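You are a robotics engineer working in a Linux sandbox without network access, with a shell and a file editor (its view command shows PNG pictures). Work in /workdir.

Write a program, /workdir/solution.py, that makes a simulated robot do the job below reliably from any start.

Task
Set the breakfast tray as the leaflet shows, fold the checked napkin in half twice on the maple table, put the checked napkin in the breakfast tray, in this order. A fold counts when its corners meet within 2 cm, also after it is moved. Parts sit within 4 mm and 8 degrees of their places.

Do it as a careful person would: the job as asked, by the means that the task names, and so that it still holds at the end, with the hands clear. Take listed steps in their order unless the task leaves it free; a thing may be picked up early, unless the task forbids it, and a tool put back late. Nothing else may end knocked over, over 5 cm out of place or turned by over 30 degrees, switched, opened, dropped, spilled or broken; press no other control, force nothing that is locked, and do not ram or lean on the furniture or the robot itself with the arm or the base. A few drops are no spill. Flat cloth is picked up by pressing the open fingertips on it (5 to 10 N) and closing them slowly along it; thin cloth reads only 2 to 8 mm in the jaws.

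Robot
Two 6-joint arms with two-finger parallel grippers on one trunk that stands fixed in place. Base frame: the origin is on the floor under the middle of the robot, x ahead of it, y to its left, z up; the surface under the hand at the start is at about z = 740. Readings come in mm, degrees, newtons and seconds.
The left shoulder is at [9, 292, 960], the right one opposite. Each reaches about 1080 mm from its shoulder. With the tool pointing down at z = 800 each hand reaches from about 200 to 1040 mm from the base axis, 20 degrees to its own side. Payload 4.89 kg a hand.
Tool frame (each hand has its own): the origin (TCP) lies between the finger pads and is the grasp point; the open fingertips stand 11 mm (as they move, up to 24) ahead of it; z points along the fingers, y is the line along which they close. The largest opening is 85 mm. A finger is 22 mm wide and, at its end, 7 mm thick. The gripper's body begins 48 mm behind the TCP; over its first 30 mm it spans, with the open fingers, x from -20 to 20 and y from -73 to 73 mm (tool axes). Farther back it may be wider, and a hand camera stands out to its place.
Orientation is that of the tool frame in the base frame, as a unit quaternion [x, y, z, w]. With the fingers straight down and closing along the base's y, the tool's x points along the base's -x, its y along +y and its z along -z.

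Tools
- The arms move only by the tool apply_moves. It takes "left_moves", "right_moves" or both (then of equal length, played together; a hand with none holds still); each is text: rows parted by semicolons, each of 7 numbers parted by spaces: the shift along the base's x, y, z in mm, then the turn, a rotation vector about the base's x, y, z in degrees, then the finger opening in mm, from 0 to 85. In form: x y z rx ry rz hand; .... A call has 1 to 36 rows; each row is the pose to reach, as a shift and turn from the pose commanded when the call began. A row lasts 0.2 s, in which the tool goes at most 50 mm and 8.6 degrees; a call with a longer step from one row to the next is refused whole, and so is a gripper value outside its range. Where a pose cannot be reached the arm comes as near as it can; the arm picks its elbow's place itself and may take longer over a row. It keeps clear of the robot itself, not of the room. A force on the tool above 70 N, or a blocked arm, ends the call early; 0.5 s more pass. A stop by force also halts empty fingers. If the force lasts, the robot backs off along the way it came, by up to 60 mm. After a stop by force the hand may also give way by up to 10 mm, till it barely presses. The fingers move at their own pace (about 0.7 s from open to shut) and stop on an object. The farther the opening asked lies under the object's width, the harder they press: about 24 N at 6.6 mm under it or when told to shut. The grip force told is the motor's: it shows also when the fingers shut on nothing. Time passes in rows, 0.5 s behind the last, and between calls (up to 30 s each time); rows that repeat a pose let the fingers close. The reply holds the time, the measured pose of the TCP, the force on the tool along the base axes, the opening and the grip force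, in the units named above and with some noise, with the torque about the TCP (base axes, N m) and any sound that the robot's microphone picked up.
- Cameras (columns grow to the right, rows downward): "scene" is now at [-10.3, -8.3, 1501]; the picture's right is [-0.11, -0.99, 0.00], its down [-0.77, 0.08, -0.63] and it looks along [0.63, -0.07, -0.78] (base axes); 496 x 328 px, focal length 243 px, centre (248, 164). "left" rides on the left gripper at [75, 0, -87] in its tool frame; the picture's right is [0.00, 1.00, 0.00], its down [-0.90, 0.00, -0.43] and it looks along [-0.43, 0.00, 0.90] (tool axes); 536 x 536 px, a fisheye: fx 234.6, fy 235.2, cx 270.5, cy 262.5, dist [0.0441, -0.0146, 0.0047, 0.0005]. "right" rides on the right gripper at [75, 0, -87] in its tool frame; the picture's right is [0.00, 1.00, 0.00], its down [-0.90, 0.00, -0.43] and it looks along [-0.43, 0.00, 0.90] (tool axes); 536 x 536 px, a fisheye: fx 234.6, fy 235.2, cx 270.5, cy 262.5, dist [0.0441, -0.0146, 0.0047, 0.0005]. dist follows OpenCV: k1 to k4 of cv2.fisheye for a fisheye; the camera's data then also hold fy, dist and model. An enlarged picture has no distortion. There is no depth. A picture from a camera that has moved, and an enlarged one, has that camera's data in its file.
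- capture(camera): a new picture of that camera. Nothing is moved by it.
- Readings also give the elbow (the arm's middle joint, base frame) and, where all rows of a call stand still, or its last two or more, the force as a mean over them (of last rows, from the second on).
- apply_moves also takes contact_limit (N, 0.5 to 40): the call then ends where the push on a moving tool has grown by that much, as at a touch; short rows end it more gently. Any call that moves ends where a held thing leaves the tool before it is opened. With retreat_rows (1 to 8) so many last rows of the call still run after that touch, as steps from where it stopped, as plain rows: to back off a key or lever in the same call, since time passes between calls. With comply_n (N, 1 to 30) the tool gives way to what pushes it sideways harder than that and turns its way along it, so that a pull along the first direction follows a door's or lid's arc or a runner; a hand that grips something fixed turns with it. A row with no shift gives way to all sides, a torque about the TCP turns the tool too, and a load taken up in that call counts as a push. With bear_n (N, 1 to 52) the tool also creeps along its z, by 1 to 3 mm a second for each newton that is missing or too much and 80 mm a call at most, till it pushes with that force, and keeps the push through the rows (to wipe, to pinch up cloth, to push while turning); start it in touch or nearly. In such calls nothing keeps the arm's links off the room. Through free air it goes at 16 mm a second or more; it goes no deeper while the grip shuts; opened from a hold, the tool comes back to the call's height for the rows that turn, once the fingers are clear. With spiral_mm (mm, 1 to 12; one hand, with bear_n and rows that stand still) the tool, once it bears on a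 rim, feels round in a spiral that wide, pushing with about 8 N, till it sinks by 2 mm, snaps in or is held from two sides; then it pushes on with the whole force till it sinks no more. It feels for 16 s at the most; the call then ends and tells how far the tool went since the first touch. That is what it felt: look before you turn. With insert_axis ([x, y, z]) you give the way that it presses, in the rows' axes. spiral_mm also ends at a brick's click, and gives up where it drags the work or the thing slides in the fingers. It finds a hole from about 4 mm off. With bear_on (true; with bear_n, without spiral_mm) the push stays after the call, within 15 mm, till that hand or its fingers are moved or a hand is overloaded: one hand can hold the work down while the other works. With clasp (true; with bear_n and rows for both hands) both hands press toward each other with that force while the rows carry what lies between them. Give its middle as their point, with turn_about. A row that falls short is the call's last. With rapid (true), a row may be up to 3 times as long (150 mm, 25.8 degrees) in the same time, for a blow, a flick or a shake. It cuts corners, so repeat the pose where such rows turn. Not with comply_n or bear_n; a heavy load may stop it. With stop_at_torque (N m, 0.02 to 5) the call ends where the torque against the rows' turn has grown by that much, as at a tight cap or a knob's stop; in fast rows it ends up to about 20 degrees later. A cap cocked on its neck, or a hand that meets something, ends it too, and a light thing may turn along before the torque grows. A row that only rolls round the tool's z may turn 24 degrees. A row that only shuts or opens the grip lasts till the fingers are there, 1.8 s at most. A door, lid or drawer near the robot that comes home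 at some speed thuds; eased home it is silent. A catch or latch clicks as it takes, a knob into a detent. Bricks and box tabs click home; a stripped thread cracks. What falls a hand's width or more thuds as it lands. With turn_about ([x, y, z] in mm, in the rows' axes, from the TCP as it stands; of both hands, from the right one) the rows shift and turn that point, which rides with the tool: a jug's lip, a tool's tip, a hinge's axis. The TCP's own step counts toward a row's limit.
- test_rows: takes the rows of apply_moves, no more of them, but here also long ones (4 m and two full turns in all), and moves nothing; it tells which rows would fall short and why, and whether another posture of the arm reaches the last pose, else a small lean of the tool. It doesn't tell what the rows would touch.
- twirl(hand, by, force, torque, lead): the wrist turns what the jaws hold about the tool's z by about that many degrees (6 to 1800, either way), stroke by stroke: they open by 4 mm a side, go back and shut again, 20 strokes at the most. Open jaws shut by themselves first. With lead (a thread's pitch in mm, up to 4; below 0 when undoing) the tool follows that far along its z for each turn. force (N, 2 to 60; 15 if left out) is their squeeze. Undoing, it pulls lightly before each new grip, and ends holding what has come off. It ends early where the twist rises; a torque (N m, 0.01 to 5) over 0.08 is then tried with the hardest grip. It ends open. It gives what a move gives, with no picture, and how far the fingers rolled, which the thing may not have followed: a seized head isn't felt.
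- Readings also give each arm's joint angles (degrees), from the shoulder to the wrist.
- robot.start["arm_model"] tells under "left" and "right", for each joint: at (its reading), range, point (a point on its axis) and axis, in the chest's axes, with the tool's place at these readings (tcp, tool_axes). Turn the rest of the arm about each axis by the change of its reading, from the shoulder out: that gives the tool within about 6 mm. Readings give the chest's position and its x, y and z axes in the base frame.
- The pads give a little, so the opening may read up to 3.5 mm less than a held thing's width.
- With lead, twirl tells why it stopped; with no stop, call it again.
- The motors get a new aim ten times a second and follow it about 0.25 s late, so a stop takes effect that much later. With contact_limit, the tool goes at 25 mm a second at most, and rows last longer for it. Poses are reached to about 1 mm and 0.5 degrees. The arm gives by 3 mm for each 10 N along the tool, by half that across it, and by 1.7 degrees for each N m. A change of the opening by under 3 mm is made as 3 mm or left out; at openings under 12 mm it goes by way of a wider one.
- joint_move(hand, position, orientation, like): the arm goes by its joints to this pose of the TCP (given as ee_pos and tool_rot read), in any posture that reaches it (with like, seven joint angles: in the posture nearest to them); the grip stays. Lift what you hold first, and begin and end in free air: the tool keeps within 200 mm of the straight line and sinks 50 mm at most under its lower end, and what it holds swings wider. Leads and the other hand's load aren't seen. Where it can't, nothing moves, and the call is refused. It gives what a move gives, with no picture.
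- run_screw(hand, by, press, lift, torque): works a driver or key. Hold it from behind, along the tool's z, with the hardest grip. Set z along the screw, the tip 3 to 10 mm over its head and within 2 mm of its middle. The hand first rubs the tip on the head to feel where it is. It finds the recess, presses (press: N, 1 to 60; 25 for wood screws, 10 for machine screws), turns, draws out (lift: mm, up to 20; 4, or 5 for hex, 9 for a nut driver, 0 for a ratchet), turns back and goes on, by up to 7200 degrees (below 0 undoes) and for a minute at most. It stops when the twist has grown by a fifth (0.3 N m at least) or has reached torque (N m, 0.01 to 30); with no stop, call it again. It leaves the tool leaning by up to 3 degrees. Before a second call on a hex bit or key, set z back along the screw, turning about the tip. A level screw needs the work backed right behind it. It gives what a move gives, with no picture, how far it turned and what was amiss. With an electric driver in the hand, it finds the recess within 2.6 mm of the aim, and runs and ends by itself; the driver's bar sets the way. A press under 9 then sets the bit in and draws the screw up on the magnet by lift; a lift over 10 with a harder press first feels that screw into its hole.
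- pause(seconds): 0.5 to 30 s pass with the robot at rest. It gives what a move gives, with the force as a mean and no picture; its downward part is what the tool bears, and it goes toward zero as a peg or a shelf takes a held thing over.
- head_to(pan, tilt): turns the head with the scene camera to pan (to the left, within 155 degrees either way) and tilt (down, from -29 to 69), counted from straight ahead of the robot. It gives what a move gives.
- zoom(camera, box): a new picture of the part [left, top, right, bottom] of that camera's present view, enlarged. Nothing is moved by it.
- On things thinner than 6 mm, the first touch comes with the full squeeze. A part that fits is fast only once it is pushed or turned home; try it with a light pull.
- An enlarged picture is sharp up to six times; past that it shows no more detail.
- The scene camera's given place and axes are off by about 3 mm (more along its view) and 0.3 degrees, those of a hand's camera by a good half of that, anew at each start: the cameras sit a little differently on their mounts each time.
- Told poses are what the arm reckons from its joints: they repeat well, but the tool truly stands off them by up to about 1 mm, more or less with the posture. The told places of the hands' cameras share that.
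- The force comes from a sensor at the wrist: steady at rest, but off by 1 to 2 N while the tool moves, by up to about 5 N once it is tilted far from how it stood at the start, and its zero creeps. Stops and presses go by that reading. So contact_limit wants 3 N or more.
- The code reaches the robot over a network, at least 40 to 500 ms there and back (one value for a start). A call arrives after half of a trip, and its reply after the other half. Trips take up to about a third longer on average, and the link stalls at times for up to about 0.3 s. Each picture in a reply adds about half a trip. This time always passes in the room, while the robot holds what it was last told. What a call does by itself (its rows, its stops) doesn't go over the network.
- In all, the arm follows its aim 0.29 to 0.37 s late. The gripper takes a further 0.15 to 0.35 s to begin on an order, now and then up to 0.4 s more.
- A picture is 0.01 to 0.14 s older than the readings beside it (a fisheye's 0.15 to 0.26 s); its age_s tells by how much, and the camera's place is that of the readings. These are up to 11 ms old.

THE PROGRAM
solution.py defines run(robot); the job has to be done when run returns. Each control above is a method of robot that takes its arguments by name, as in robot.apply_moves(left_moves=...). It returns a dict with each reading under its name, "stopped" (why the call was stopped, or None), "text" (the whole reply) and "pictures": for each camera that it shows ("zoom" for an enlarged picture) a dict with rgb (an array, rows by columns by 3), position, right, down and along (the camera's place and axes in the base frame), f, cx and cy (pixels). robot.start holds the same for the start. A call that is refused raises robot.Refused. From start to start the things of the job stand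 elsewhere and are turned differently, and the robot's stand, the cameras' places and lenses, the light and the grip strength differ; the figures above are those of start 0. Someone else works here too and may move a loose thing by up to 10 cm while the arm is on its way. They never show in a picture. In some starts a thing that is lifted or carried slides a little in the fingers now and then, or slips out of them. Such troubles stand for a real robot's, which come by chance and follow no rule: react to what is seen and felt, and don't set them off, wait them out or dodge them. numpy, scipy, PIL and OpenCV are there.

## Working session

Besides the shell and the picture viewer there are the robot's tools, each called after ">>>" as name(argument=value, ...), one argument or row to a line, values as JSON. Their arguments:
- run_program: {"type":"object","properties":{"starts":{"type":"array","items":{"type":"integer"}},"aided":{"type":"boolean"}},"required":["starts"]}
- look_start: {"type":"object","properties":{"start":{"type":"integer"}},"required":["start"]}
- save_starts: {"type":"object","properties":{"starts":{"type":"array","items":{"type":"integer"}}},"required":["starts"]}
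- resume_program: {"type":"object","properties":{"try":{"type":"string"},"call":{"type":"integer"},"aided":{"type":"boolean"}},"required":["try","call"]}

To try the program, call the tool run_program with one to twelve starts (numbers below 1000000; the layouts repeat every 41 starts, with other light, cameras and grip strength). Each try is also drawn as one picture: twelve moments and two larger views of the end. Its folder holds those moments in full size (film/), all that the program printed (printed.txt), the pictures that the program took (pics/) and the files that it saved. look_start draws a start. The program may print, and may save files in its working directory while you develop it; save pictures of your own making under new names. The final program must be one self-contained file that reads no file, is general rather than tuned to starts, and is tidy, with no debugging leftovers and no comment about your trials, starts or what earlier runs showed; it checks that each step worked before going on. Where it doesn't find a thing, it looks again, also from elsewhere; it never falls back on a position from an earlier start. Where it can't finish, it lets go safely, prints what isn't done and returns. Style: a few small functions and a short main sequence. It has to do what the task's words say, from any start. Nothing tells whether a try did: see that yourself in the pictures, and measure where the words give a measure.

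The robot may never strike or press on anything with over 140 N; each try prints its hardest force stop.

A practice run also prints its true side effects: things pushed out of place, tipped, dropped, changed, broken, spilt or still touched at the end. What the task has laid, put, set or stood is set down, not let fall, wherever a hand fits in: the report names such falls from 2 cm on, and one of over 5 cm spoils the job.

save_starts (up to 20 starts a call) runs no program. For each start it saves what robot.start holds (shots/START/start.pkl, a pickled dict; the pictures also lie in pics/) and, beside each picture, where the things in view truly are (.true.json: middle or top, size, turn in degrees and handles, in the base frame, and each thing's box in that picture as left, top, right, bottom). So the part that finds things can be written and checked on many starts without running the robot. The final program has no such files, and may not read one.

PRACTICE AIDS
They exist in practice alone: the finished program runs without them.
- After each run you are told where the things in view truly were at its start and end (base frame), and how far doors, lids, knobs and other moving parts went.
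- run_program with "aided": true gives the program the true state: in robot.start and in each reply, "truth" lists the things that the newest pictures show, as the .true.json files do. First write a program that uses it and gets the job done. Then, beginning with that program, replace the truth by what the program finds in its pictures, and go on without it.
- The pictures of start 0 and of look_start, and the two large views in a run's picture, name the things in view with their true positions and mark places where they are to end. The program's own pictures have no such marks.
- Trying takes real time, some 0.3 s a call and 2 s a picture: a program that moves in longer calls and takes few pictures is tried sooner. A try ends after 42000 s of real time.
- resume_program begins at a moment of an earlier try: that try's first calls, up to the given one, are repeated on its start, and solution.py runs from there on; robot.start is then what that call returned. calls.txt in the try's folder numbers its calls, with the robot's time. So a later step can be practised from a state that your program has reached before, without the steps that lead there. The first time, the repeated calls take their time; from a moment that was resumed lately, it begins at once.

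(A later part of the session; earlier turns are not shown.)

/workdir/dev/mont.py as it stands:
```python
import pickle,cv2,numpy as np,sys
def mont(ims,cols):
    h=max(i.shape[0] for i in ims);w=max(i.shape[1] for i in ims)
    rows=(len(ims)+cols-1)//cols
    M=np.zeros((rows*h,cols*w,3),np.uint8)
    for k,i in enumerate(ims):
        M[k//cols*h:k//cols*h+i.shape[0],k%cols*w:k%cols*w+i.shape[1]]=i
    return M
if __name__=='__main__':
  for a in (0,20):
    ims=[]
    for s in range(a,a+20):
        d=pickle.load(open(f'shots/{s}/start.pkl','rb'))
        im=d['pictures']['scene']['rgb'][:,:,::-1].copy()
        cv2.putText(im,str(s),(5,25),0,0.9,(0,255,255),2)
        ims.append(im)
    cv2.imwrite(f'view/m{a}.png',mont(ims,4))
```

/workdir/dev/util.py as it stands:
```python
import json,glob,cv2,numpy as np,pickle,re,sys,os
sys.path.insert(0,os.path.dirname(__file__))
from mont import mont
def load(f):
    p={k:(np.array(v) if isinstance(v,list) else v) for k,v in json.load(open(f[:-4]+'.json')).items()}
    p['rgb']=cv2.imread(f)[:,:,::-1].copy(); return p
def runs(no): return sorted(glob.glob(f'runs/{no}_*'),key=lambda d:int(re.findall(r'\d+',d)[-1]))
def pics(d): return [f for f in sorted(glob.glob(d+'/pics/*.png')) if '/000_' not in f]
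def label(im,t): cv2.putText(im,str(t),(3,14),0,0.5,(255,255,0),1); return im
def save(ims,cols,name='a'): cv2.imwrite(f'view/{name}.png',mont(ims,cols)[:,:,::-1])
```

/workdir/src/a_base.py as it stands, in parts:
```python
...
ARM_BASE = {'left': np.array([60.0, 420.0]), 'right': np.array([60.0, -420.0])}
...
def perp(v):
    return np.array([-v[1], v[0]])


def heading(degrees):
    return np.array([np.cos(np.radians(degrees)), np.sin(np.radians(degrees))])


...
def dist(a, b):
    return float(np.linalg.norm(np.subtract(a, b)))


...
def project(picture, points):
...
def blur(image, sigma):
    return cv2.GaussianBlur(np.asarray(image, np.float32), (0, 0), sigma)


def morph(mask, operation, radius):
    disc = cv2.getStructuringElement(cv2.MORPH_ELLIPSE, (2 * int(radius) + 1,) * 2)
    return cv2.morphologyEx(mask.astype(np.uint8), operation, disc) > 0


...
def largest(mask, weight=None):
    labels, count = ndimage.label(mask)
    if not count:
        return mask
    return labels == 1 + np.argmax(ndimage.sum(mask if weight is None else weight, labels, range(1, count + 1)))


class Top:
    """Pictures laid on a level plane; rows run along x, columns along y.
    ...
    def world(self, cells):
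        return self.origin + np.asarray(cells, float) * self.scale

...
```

View /workdir/view/a.png

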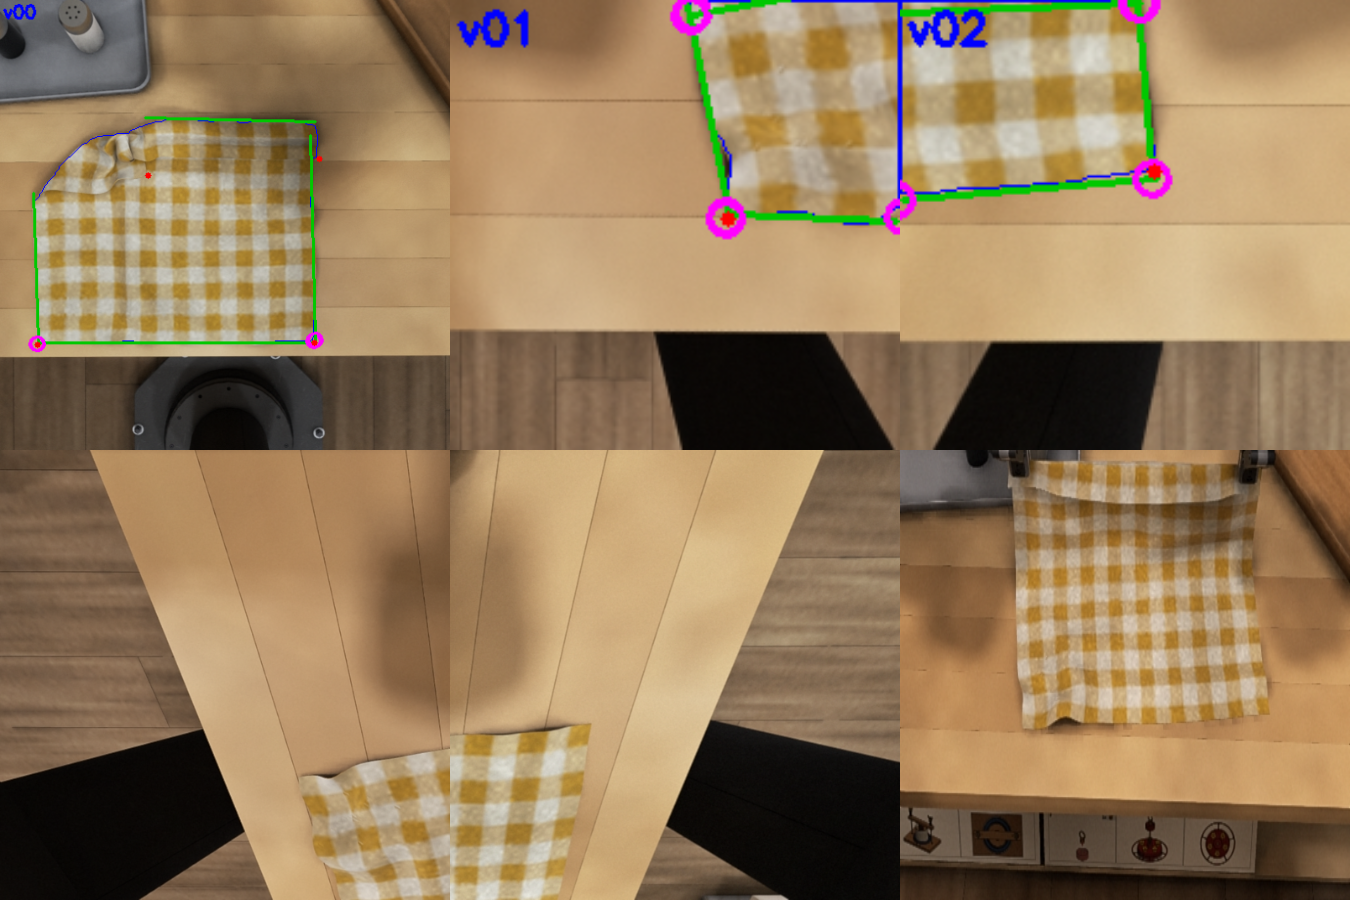

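```bash
cd /workdir
ls runs/004_start0/pics | grep png | tr '\n' ' '; python - <<'E'
import sys; sys.path.insert(0,'dev')
from util import *
ims=[label(cv2.resize(cv2.imread(f)[:,:,::-1],None,fx=.85,fy=.85,interpolation=cv2.INTER_AREA),f[-12:]) for f in pics('runs/004_start0')[:12]]
save(ims,4)
E
```

```text
000_left.png 000_right.png 000_scene.png 002_right.png 003_zoom.png 005_right.png 006_zoom.png 009_right.png 010_zoom.png 011_zoom.png 012_zoom.png 014_right.png 015_zoom.png 021_right.png 023_scene.png 024_zoom.png 026_left.png 027_zoom.png 
```

View /workdir/view/a.png

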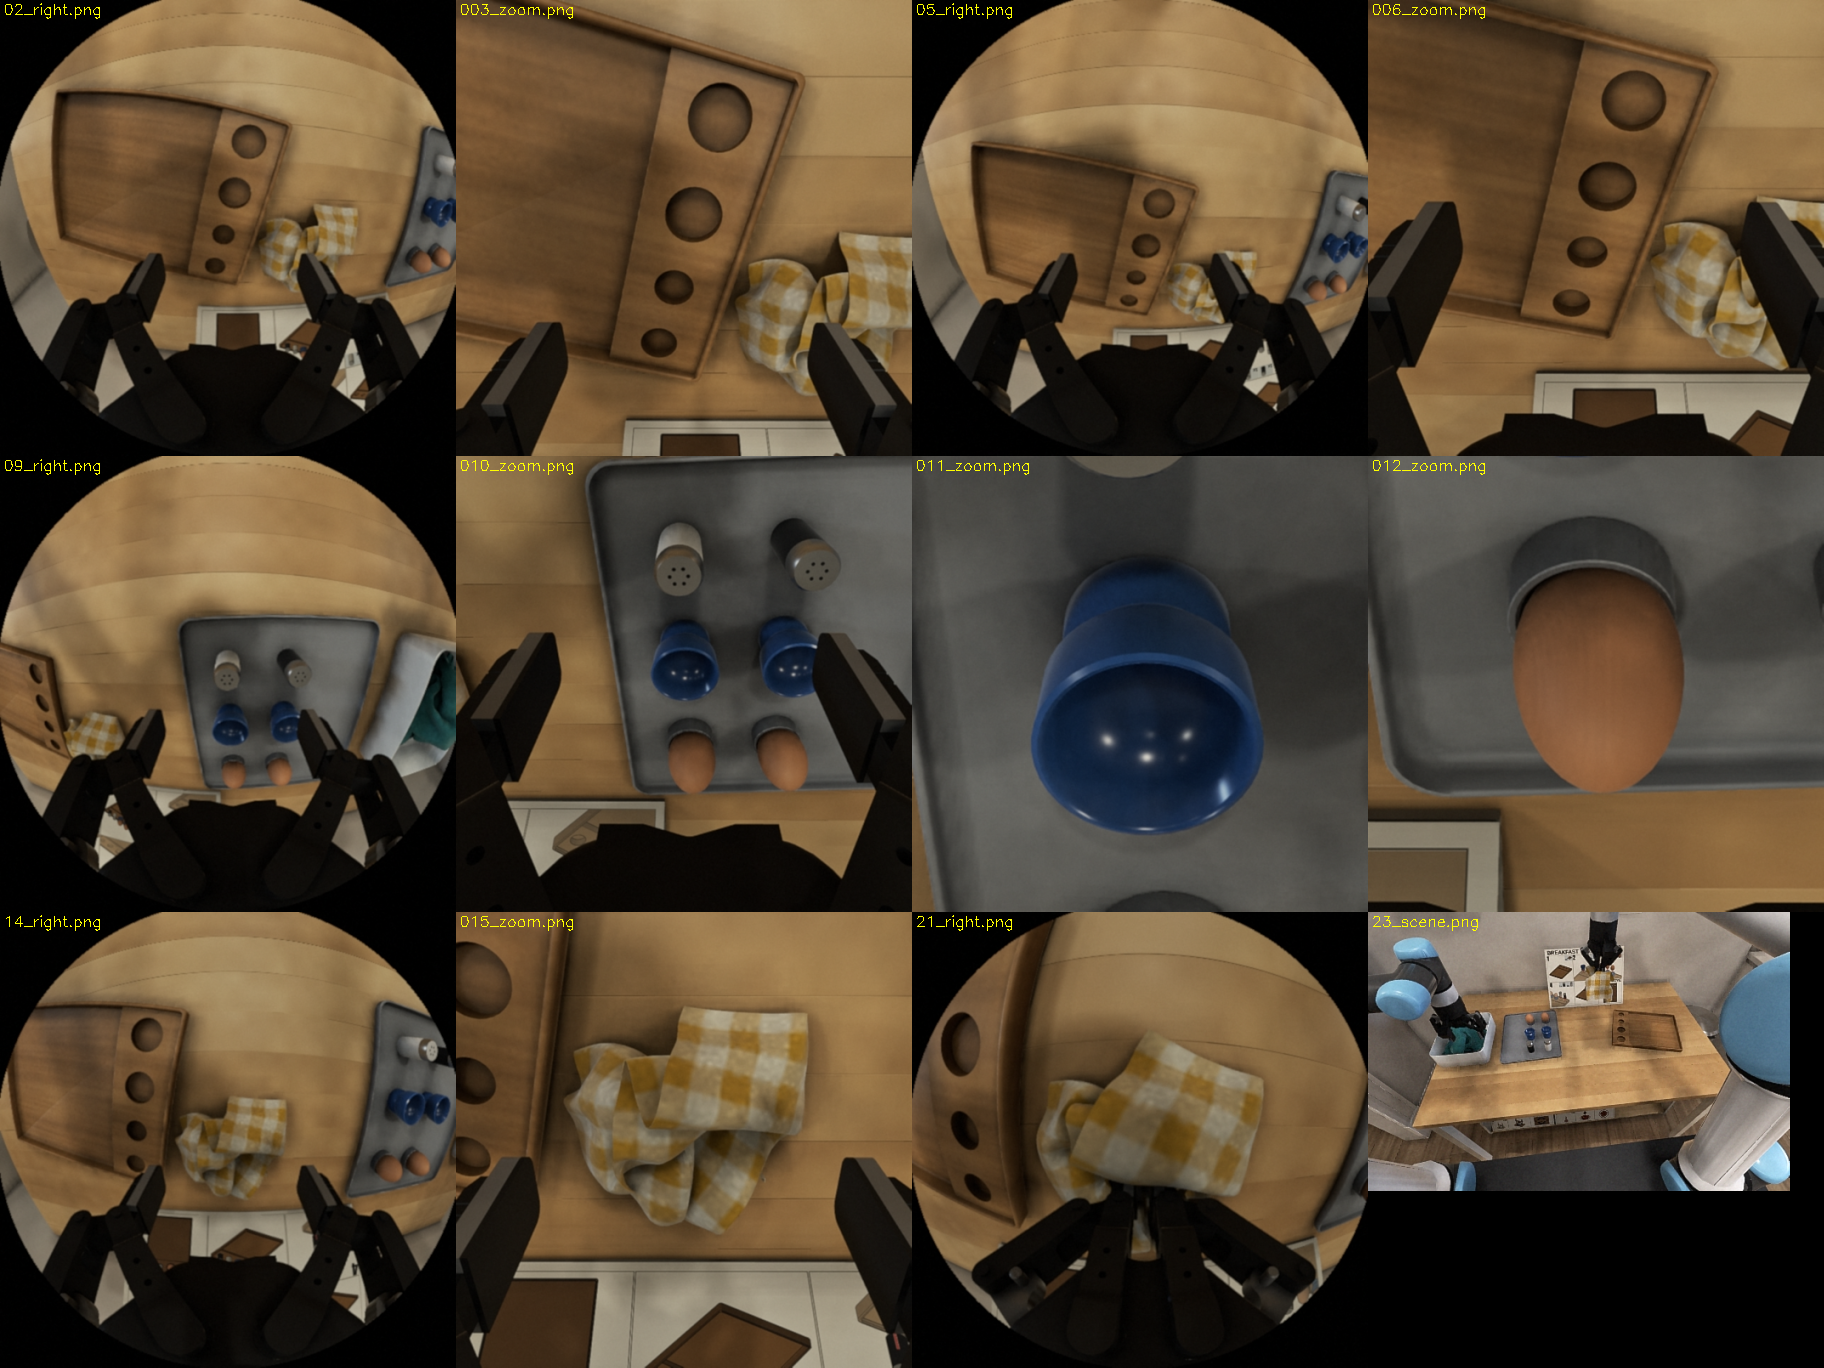

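```bash
cd /workdir; cat > dev/t_holes.py <<'E'
import sys; sys.path.insert(0,'dev')
from util import *
from scipy.optimize import minimize
exec(open('src/a_base.py').read())
P=[load(f'runs/004_start0/pics/{n}_zoom.png') for n in ('003','006')]
G=[np.log(blur(p['rgb'][...,0],0.8)+5) for p in P]
c=np.array([704,-436.]); X,Y=heading(-14),heading(76)
a=np.linspace(0,2*np.pi,72,endpoint=False); ring=np.c_[np.cos(a),np.sin(a),0*a]
def score(q):
    s=0
    for p,g in zip(P,G):
        v=[ndimage.map_coordinates(g,(project(p,q[:3]+ring*(q[3]+d))-.5).T[::-1],order=1) for d in (1,-1)]; s+=np.mean(v[0]-v[1])
    return -s
for u,r in ((-85,21),(-20,21),(40,16),(85,16)):
    best=min((np.r_[c+X*(u+du)+Y*v,z,r] for du in range(-12,13,2) for v in range(112,130,2) for z in (752,756,760)),key=score)
    q=minimize(score,best,method='Nelder-Mead',options=dict(initial_simplex=best+np.r_[np.zeros((1,4)),np.eye(4)])).x; print(((q[:2]-c)@X).round(1),((q[:2]-c)@Y).round(1),q[2:].round(1),score(q).round(2))
t=Top(P[:1],c+Y*100,150,758,0.4); ims=[t.rgb.astype(np.uint8)[::-1,::-1]]
L=[]
for s in range(40):
    st=pickle.load(open(f'shots/{s}/start.pkl','rb')); p=st['pictures']['scene']; T=json.load(open(f'shots/{s}/pics/000_scene.true.json'))['things']
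    tb=[t for t in T if t['name']=='maple table'][0]['top']; uv=project(p,np.array([tb[0]+230,tb[1]-30,840.])).astype(int)
    L.append(label(cv2.resize(p['rgb'][max(0,uv[1]-40):uv[1]+40,uv[0]-65:uv[0]+65],(234,144),interpolation=cv2.INTER_CUBIC),s))
save(L,8)
E
python dev/t_holes.py; ls pics | head
```

```text
-88.3 122.6 [756.8  20.6] -1.81
-22.1 122.3 [757.2  20.4] -1.76
40.3 122.2 [755.4  15.4] -1.5
97.3 122.0 [754.9  15.4] -1.31
```

View /workdir/view/a.png

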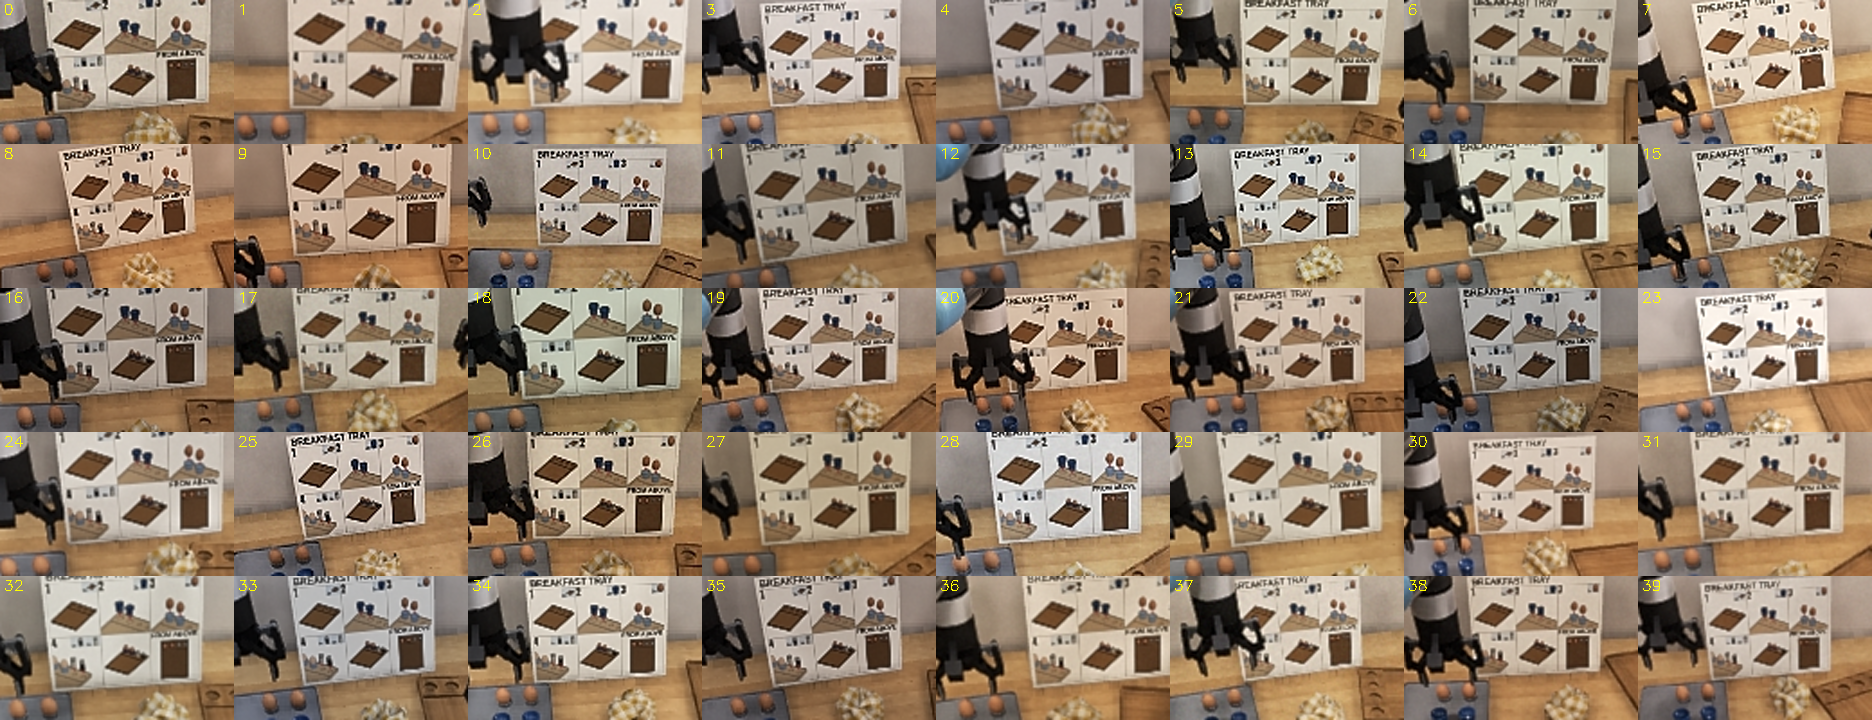

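```bash
cd /workdir; cat > dev/t_leaf.py <<'E'
import sys; sys.path.insert(0,'dev')
from util import *
exec(open('src/a_base.py').read())
def ray(p,uv):
    d=np.array(p['along'])+np.array(p['right'])*(uv[0]-p['cx'])/p['f']+np.array(p['down'])*(uv[1]-p['cy'])/p['f']; return np.array(p['position']),d
ims=[]
for s in range(40):
    st=pickle.load(open(f'shots/{s}/start.pkl','rb')); p=st['pictures']['scene']; T=json.load(open(f'shots/{s}/pics/000_scene.true.json'))['things']
    tb=[t for t in T if t['name']=='maple table'][0]['top']; tr=[t for t in T if t['name']=='breakfast tray' and 'centre' in t][0]
    top=Top([p],(tb[0]+150,tb[1]-50),450,740,3); m=morph((top.yellow<-0.17)&(top.light>-0.15),cv2.MORPH_CLOSE,3); m[:int((450+20)/3)]=0
    m=largest(morph(m,cv2.MORPH_OPEN,2)); W=top.world(np.argwhere(m)); x0=np.percentile(W[:,0],0.3); low=W[W[:,0]<x0+30]
    X=heading(tr['yaw']); H=[np.array(tr['centre'][:2])+122*perp(X)+u*X for u in (-88,-22,40,97)]
    d=[(np.array(h)-[x0,low[:,1].min()]).round() for h in H]; k=np.argmin([np.linalg.norm([min(q[0],0),min(q[1],0)]) for q in d])
    print(s,'leaf x',round(x0-tb[0]),'y',round(low[:,1].min()-tb[1]),round(low[:,1].max()-tb[1]),'nearest hole',k,d[k],'rmax',round(max(dist(h,ARM_BASE['right']) for h in H)),end=' | ' if s%2==0 else '\n')
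ims=[cv2.resize(cv2.imread(f)[:,:,::-1],None,fx=1.4,fy=1.4) for f in ('runs/004_start0/pics/026_left.png','runs/004_start0/pics/023_scene.png')]
ims[1]=np.pad(ims[1],((0,ims[0].shape[0]-ims[1].shape[0]),(0,ims[0].shape[1]-ims[1].shape[1]),(0,0))); save(ims,2)
E
python dev/t_leaf.py
```

```text
0 leaf x 216 y -290 52 nearest hole 3 [-110.   39.] rmax 772 | 1 leaf x 219 y -305 40 nearest hole 3 [-102.  -16.] rmax 787
2 leaf x 222 y -311 55 nearest hole 3 [-228.  -53.] rmax 656 | 3 leaf x 207 y -296 52 nearest hole 0 [ 51. -71.] rmax 923
4 leaf x 219 y -296 49 nearest hole 3 [-194.  -68.] rmax 715 | 5 leaf x 207 y -323 34 nearest hole 0 [-105.   51.] rmax 780
6 leaf x 216 y -302 49 nearest hole 3 [-179.  -42.] rmax 704 | 7 leaf x 219 y -314 70 nearest hole 0 [-211. -235.] rmax 787
8 leaf x 210 y -314 58 nearest hole 3 [-374.   -3.] rmax 544 | 9 leaf x 216 y -245 40 nearest hole 0 [-77. -45.] rmax 802
10 leaf x 213 y -293 79 nearest hole 0 [-96. -13.] rmax 789 | 11 leaf x 201 y -287 61 nearest hole 3 [-287.  -62.] rmax 693
12 leaf x 207 y -302 52 nearest hole 3 [-66. -27.] rmax 804 | 13 leaf x 222 y -296 91 nearest hole 0 [-179.  -58.] rmax 786
14 leaf x 207 y -299 49 nearest hole 0 [-83.  68.] rmax 798 | 15 leaf x 216 y -302 55 nearest hole 3 [-80.   5.] rmax 850
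16 leaf x 222 y -293 49 nearest hole 3 [-118.   44.] rmax 771 | 17 leaf x 219 y -305 37 nearest hole 3 [-190.  109.] rmax 704
18 leaf x 225 y -296 61 nearest hole 3 [-122.  -51.] rmax 765 | 19 leaf x 225 y -299 55 nearest hole 0 [-108.  -95.] rmax 782
20 leaf x 207 y -299 52 nearest hole 0 [-176.  -40.] rmax 829 | 21 leaf x 222 y -302 49 nearest hole 0 [-124.   55.] rmax 765
22 leaf x 219 y -296 61 nearest hole 3 [-93. -10.] rmax 788 | 23 leaf x 204 y -296 55 nearest hole 3 [-304.   55.] rmax 629
24 leaf x 216 y -326 7 nearest hole 0 [-115.   87.] rmax 768 | 25 leaf x 216 y -296 52 nearest hole 0 [-227. -105.] rmax 667
26 leaf x 216 y -197 40 nearest hole 0 [-113. -119.] rmax 768 | 27 leaf x 213 y -293 52 nearest hole 3 [-89. -70.] rmax 786
28 leaf x 210 y -293 73 nearest hole 3 [-194.   63.] rmax 735 | 29 leaf x 207 y -305 40 nearest hole 3 [-152.  -49.] rmax 721
30 leaf x 207 y -296 82 nearest hole 0 [-141. -172.] rmax 790 | 31 leaf x 207 y -299 49 nearest hole 0 [-95. -98.] rmax 777
32 leaf x 202 y -278 61 nearest hole 0 [-75.  -5.] rmax 791 | 33 leaf x 213 y -305 46 nearest hole 0 [-90.  55.] rmax 785
34 leaf x 207 y -296 43 nearest hole 3 [-234.  -64.] rmax 645 | 35 leaf x 212 y -305 40 nearest hole 0 [-92. -82.] rmax 789
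36 leaf x 201 y -392 -50 nearest hole 0 [-143.  -90.] rmax 785 | 37 leaf x 216 y -308 64 nearest hole 3 [-71.   7.] rmax 807
38 leaf x 231 y -194 34 nearest hole 3 [-234. -204.] rmax 719 | 39 leaf x 210 y -302 40 nearest hole 1 [-114.   -4.] rmax 796
```

View /workdir/view/a.png

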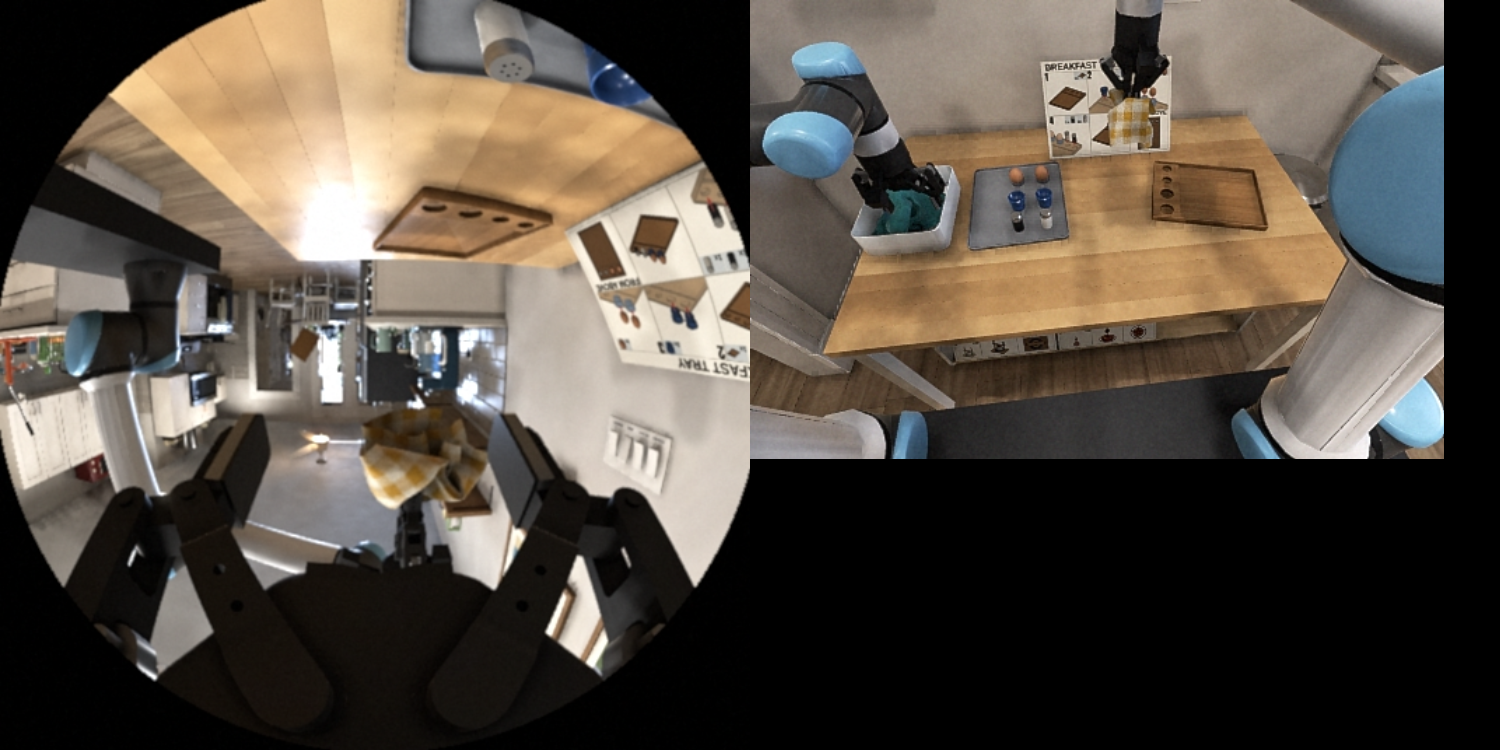

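```bash
cd /workdir; ls -la . src dev runs | head -120; cat src/a_base.py
```

```text
.:
total 76
drwxr-xr-x 10 agent agent  4096 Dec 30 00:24 .
drwxr-xr-x 22 root  root   4096 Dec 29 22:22 ..
drwxr-xr-x  2 agent agent  4096 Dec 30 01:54 __pycache__
drwxr-xr-x  2 agent agent  4096 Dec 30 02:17 dev
drwxr-xr-x  2 agent agent  4096 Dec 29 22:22 pics
drwxr-xr-x 35 agent agent  4096 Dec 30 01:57 runs
drwxr-xr-x 42 agent agent  4096 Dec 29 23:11 shots
-rw-r--r--  1 agent agent 29606 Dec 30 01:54 solution.py
drwxr-xr-x  2 agent agent  4096 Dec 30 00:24 src
drwxr-xr-x  3 agent agent  4096 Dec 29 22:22 start0
drwxr-xr-x  2 agent agent  4096 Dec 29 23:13 view

dev:
total 116
drwxr-xr-x  2 agent agent 4096 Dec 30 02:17 .
drwxr-xr-x 10 agent agent 4096 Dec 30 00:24 ..
-rw-r--r--  1 agent agent 7518 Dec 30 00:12 cloth.py
-rw-r--r--  1 agent agent  815 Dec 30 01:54 dbg.py
-rw-r--r--  1 agent agent 1355 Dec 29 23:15 e1.py
-rw-r--r--  1 agent agent 1441 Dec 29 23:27 e2.py
-rw-r--r--  1 agent agent 1884 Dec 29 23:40 e3.py
-rw-r--r--  1 agent agent 4002 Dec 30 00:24 e4.py
-rw-r--r--  1 agent agent 2447 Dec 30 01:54 e5.py
-rw-r--r--  1 agent agent 3796 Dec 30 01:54 fake.py
-rw-r--r--  1 agent agent 2121 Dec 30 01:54 hooks.py
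-rw-r--r--  1 agent agent 1231 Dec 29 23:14 kin.py
-rw-r--r--  1 agent agent 4425 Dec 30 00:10 lib.py
-rwxr-xr-x  1 agent agent  149 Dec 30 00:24 mk.sh
-rw-r--r--  1 agent agent  638 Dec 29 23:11 mont.py
-rw-r--r--  1 agent agent  847 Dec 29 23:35 multi.py
-rw-r--r--  1 agent agent 1007 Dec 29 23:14 reach.py
-rw-r--r--  1 agent agent  649 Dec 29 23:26 show.py
-rw-r--r--  1 agent agent  994 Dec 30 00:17 t_col.py
-rw-r--r--  1 agent agent 1712 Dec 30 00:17 t_col2.py
-rw-r--r--  1 agent agent 1462 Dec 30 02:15 t_holes.py
-rw-r--r--  1 agent agent  355 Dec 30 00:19 t_lay.py
-rw-r--r--  1 agent agent 1512 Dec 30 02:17 t_leaf.py
-rw-r--r--  1 agent agent  793 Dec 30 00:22 t_mask.py
-rw-r--r--  1 agent agent  811 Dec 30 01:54 tips.py
-rw-r--r--  1 agent agent  638 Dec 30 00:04 util.py
-rw-r--r--  1 agent agent  518 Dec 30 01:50 views.py

runs:
total 140
drwxr-xr-x 35 agent agent 4096 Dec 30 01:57 .
drwxr-xr-x 10 agent agent 4096 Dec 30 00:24 ..
drwxr-xr-x  4 agent agent 4096 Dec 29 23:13 003_start0
drwxr-xr-x  4 agent agent 4096 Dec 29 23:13 003_start1
drwxr-xr-x  4 agent agent 4096 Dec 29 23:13 003_start4
drwxr-xr-x  4 agent agent 4096 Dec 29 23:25 004_start0
drwxr-xr-x  4 agent agent 4096 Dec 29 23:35 005_start0
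drwxr-xr-x  4 agent agent 4096 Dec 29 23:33 005_start11
drwxr-xr-x  4 agent agent 4096 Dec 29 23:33 005_start2
drwxr-xr-x  4 agent agent 4096 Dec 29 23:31 005_start3
drwxr-xr-x  4 agent agent 4096 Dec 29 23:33 005_start4
drwxr-xr-x  4 agent agent 4096 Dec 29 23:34 005_start9
drwxr-xr-x  4 agent agent 4096 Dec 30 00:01 006_start11
drwxr-xr-x  4 agent agent 4096 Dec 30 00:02 006_start13
drwxr-xr-x  4 agent agent 4096 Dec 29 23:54 006_start2
drwxr-xr-x  4 agent agent 4096 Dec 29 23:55 006_start20
drwxr-xr-x  4 agent agent 4096 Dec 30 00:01 006_start23
drwxr-xr-x  4 agent agent 4096 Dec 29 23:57 006_start29
drwxr-xr-x  4 agent agent 4096 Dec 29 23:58 006_start3
drwxr-xr-x  4 agent agent 4096 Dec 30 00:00 006_start4
drwxr-xr-x  4 agent agent 4096 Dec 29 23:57 006_start6
drwxr-xr-x  4 agent agent 4096 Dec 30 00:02 006_start9
drwxr-xr-x  4 agent agent 4096 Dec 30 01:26 007_start0
drwxr-xr-x  4 agent agent 4096 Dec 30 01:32 007_start1
drwxr-xr-x  4 agent agent 4096 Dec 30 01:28 007_start11
drwxr-xr-x  4 agent agent 4096 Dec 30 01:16 007_start13
drwxr-xr-x  4 agent agent 4096 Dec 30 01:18 007_start15
drwxr-xr-x  4 agent agent 4096 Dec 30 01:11 007_start17
drwxr-xr-x  4 agent agent 4096 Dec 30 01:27 007_start20
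drwxr-xr-x  4 agent agent 4096 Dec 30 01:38 007_start3
drwxr-xr-x  4 agent agent 4096 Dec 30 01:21 007_start4
drwxr-xr-x  4 agent agent 4096 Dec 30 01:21 007_start6
drwxr-xr-x  4 agent agent 4096 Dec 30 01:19 007_start7
drwxr-xr-x  4 agent agent 4096 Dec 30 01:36 007_start9
drwxr-xr-x  4 agent agent 4096 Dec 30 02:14 008_start1

src:
total 40
drwxr-xr-x  2 agent agent 4096 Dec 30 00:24 .
drwxr-xr-x 10 agent agent 4096 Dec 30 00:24 ..
-rw-r--r--  1 agent agent 9448 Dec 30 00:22 a_base.py
-rw-r--r--  1 agent agent 8792 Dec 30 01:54 c_see.py
-rw-r--r--  1 agent agent 5983 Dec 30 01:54 d_act.py
"""Set the breakfast tray, fold the checked napkin twice and lay it in the tray."""
from dataclasses import dataclass

import cv2
import numpy as np
from scipy import ndimage
from scipy.spatial.transform import Rotation

HANDS = ('left', 'right')
KEEP = np.nan
TABLE = 740.0           # height of the table top
TOUCH = TABLE + 24.5    # height of the TCP when nearly shut fingertips rest on the table
ARM_BASE = {'left': np.array([60.0, 420.0]), 'right': np.array([60.0, -420.0])}
PARK = {'left': (400, 480), 'right': (400, -600)}


class Trouble(Exception):
    """A step cannot be finished."""


# ---------------------------------------------------------------- plane geometry

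def unit(v):
    return np.asarray(v, float) / np.linalg.norm(v)


def perp(v):
    return np.array([-v[1], v[0]])


def heading(degrees):
    return np.array([np.cos(np.radians(degrees)), np.sin(np.radians(degrees))])


def bearing(v):
    return float(np.degrees(np.arctan2(v[1], v[0])))


def wrap(value, period):
    return (value + period / 2) % period - period / 2


def dist(a, b):
    return float(np.linalg.norm(np.subtract(a, b)))


# ---------------------------------------------------------------- arms and cameras

def pose(xy=(KEEP, KEEP), z=KEEP, yaw=KEEP, tilt=KEEP, lean=KEEP, grip=KEEP):
    """A hand's way point; what is left out stays as it is.

    The fingers point down and close across the heading `yaw`. `tilt` swings them toward that
    heading, `lean` swings them to its left. The camera sits on the side opposite the heading.
    """
    return np.array([xy[0], xy[1], z, yaw, tilt, lean, grip], float)


def attitude(p):
    return Rotation.from_euler('ZXY', [p[3], p[5], 180 - p[4]], degrees=True)


def easy_yaw(hand, xy, yaw):
    """Of the two headings that close the fingers along the same line, the one that suits the arm."""
    outward = bearing(xy - ARM_BASE[hand])
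    return outward + wrap(yaw - outward, 180)


def project(picture, points):
    d = np.asarray(points, float) - picture['position']
    x, y, z = d @ picture['right'], d @ picture['down'], d @ picture['along']
    if picture.get('model') == 'fisheye':
        radius = np.hypot(x, y) + 1e-9
        angle = np.arctan2(radius, z)
        scale = angle * np.polyval([*picture['dist'][::-1], 1], angle ** 2) / radius
    else:
        scale = 1 / np.maximum(z, 1e-3)
    return np.stack([picture['cx'] + picture['f'] * x * scale,
                     picture['cy'] + picture.get('fy', picture['f']) * y * scale], -1)


class Rig:
    """The robot, driven by absolute way points."""

    def __init__(self, robot):
        self.robot, self.reply = robot, robot.start
        self.yaw = {hand: 0.0 for hand in HANDS}
        self.grip = {hand: min(85.0, self.width(hand)) for hand in HANDS}
        self.cameras = dict(robot.start['pictures'])
        self.mounted = {hand: (self.position(hand), self.rotation(hand)) for hand in HANDS}

    def position(self, hand):
        return np.array(self.reply[hand + '_ee_pos'], float)

    def rotation(self, hand):
        return Rotation.from_quat(self.reply[hand + '_tool_rot'])

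    def width(self, hand):
        return self.reply[hand + '_gripper_width']

    def pose(self, hand):
        upright = self.rotation(hand) * Rotation.from_euler('Y', -180, degrees=True)
        yaw, lean, tilt = upright.as_euler('ZXY', degrees=True)
        yaw = self.yaw[hand] + wrap(yaw - self.yaw[hand], 360)
        return np.array([*self.position(hand), yaw, -tilt, lean, self.grip[hand]])

    def move(self, step=40, left=None, right=None, **options):
        """Take one hand or both through way points; tells why the move stopped early, if it did."""
        ways = {hand: np.atleast_2d(way) for hand, way in zip(HANDS, (left, right)) if way is not None}
        rapid = options.get('rapid')
        paths = {hand: [self.pose(hand)] for hand in ways}
        for k in range(max(map(len, ways.values()))):
            legs = {hand: np.nan_to_num((way[k] if k < len(way) else pose()) - paths[hand][-1])
                    for hand, way in ways.items()}
            count = max(max(np.linalg.norm(leg[:3]) / step, np.abs(leg[3:6]).sum() / (20 if rapid else 8))
                        for leg in legs.values())
            count = max(1, int(np.ceil(count)))
            for hand, leg in legs.items():
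                start = paths[hand][-1]
                paths[hand] += [start + leg * (i + 1) / count for i in range(count)]
                if rapid:
                    paths[hand].append(start + leg)
        for first in range(1, len(next(iter(paths.values()))), 36):
            stopped = self.send({hand: path[first:first + 36] for hand, path in paths.items()}, options)
            if stopped:
                return stopped
        return None

    def travel(self, **ways):
        """A quick move through free air."""
        return self.move(step=100, rapid=True, **ways)

    def send(self, paths, options):
        rows = {}
        for hand, path in paths.items():
            origin, back = self.position(hand), self.rotation(hand).inv()
            table = [(*(p[:3] - origin), *(attitude(p) * back).as_rotvec(degrees=True), np.clip(p[6], 0, 85))
                     for p in path]
            rows[hand + '_moves'] = '; '.join(' '.join(f'{v:.2f}' for v in row) for row in table)
        self.reply = self.robot.apply_moves(**rows, **options)
        for hand, path in paths.items():
            self.yaw[hand], self.grip[hand] = path[-1][3], path[-1][6]
        return self.reply['stopped']

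    def capture(self, camera):
        self.cameras[camera] = self.robot.capture(camera=camera)['pictures'][camera]
        if camera in HANDS:
            self.mounted[camera] = self.position(camera), self.rotation(camera)
        return self.cameras[camera]

    def camera(self, name):
        """A camera's data at its present place."""
        data = dict(self.cameras[name])
        if name in HANDS:
            origin, rotation = self.mounted[name]
            turn = self.rotation(name) * rotation.inv()
            data.update({axis: turn.apply(np.array(data[axis])) for axis in ('right', 'down', 'along')})
            data['position'] = self.position(name) + turn.apply(data['position'] - origin)
        return data

    def zoom(self, camera, xy, half, z=TABLE):
        """An enlarged picture of a level square."""
        data = self.camera(camera)
        seen = project(data, [(xy[0] + a, xy[1] + b, z) for a in (-half, half) for b in (-half, half)])
        size = np.array(data['rgb'].shape[1::-1])
        low = np.clip(seen.min(0), 0, size - 24)
        high = np.clip(seen.max(0), low + 24, size)
        return self.robot.zoom(camera=camera, box=[int(v) for v in (*low, *high)])['pictures']['zoom']


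# ---------------------------------------------------------------- top views

def blur(image, sigma):
    return cv2.GaussianBlur(np.asarray(image, np.float32), (0, 0), sigma)


def morph(mask, operation, radius):
    disc = cv2.getStructuringElement(cv2.MORPH_ELLIPSE, (2 * int(radius) + 1,) * 2)
    return cv2.morphologyEx(mask.astype(np.uint8), operation, disc) > 0


def away(mask):
    return cv2.distanceTransform((~mask).astype(np.uint8), cv2.DIST_L2, 5)


def largest(mask, weight=None):
    labels, count = ndimage.label(mask)
    if not count:
        return mask
    return labels == 1 + np.argmax(ndimage.sum(mask if weight is None else weight, labels, range(1, count + 1)))


class Top:
    """Pictures laid on a level plane; rows run along x, columns along y.

    `light`, `red` and `yellow` are logarithms of the brightness and of two colour ratios, less
    their values on the bare table, so they depend neither on exposure nor on colour cast.
    """

    def __init__(self, pictures, centre, half, z=TABLE + 2, scale=1.0):
        self.scale, self.origin = scale, np.asarray(centre[:2], float) - half
        steps = np.arange(int(2 * half / scale)) * scale
        grid = np.broadcast_arrays(self.origin[0] + steps[:, None], self.origin[1] + steps[None, :], float(z))
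        total = weight = 0
        for picture in pictures:
            u, v = np.moveaxis(project(picture, np.stack(grid, -1)) - 0.5, -1, 0).astype(np.float32)
            rows, columns = picture['rgb'].shape[:2]
            share = np.clip(np.minimum(np.minimum(u, columns - 1 - u), np.minimum(v, rows - 1 - v)), 0, 40)
            total = total + share[..., None] * cv2.remap(np.ascontiguousarray(picture['rgb']), u, v, cv2.INTER_LINEAR)
            weight = weight + share
        self.seen = weight > 0
        self.rgb = total / np.maximum(weight, 1e-6)[..., None]
        level = np.clip(blur(self.rgb, 1) / 255, 0.02, 0.985)
        r, g, b = np.moveaxis(np.log(level) - 0.18 * np.log(1 - level ** 4), -1, 0)
        rough = blur(np.abs(blur(g - b, 2) - blur(g - b, 8)), 6)
        plain = self.seen & (rough < 0.035) & (g - b > 0.15)
        plain = plain if plain.any() else np.ones_like(plain)
        bare = plain & (r > np.percentile(r[plain], 80) - 0.25)
        self.light, self.red, self.yellow = (c - np.median(c[bare]) for c in (r, r - g, g - b))

    def world(self, cells):
        return self.origin + np.asarray(cells, float) * self.scale

    def at(self, image, xy):
        cells = (np.asarray(xy) - self.origin) / self.scale
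        flat = cells.reshape(-1, 2).T
        return ndimage.map_coordinates(np.asarray(image, np.float32), flat, order=1).reshape(cells.shape[:-1])
```

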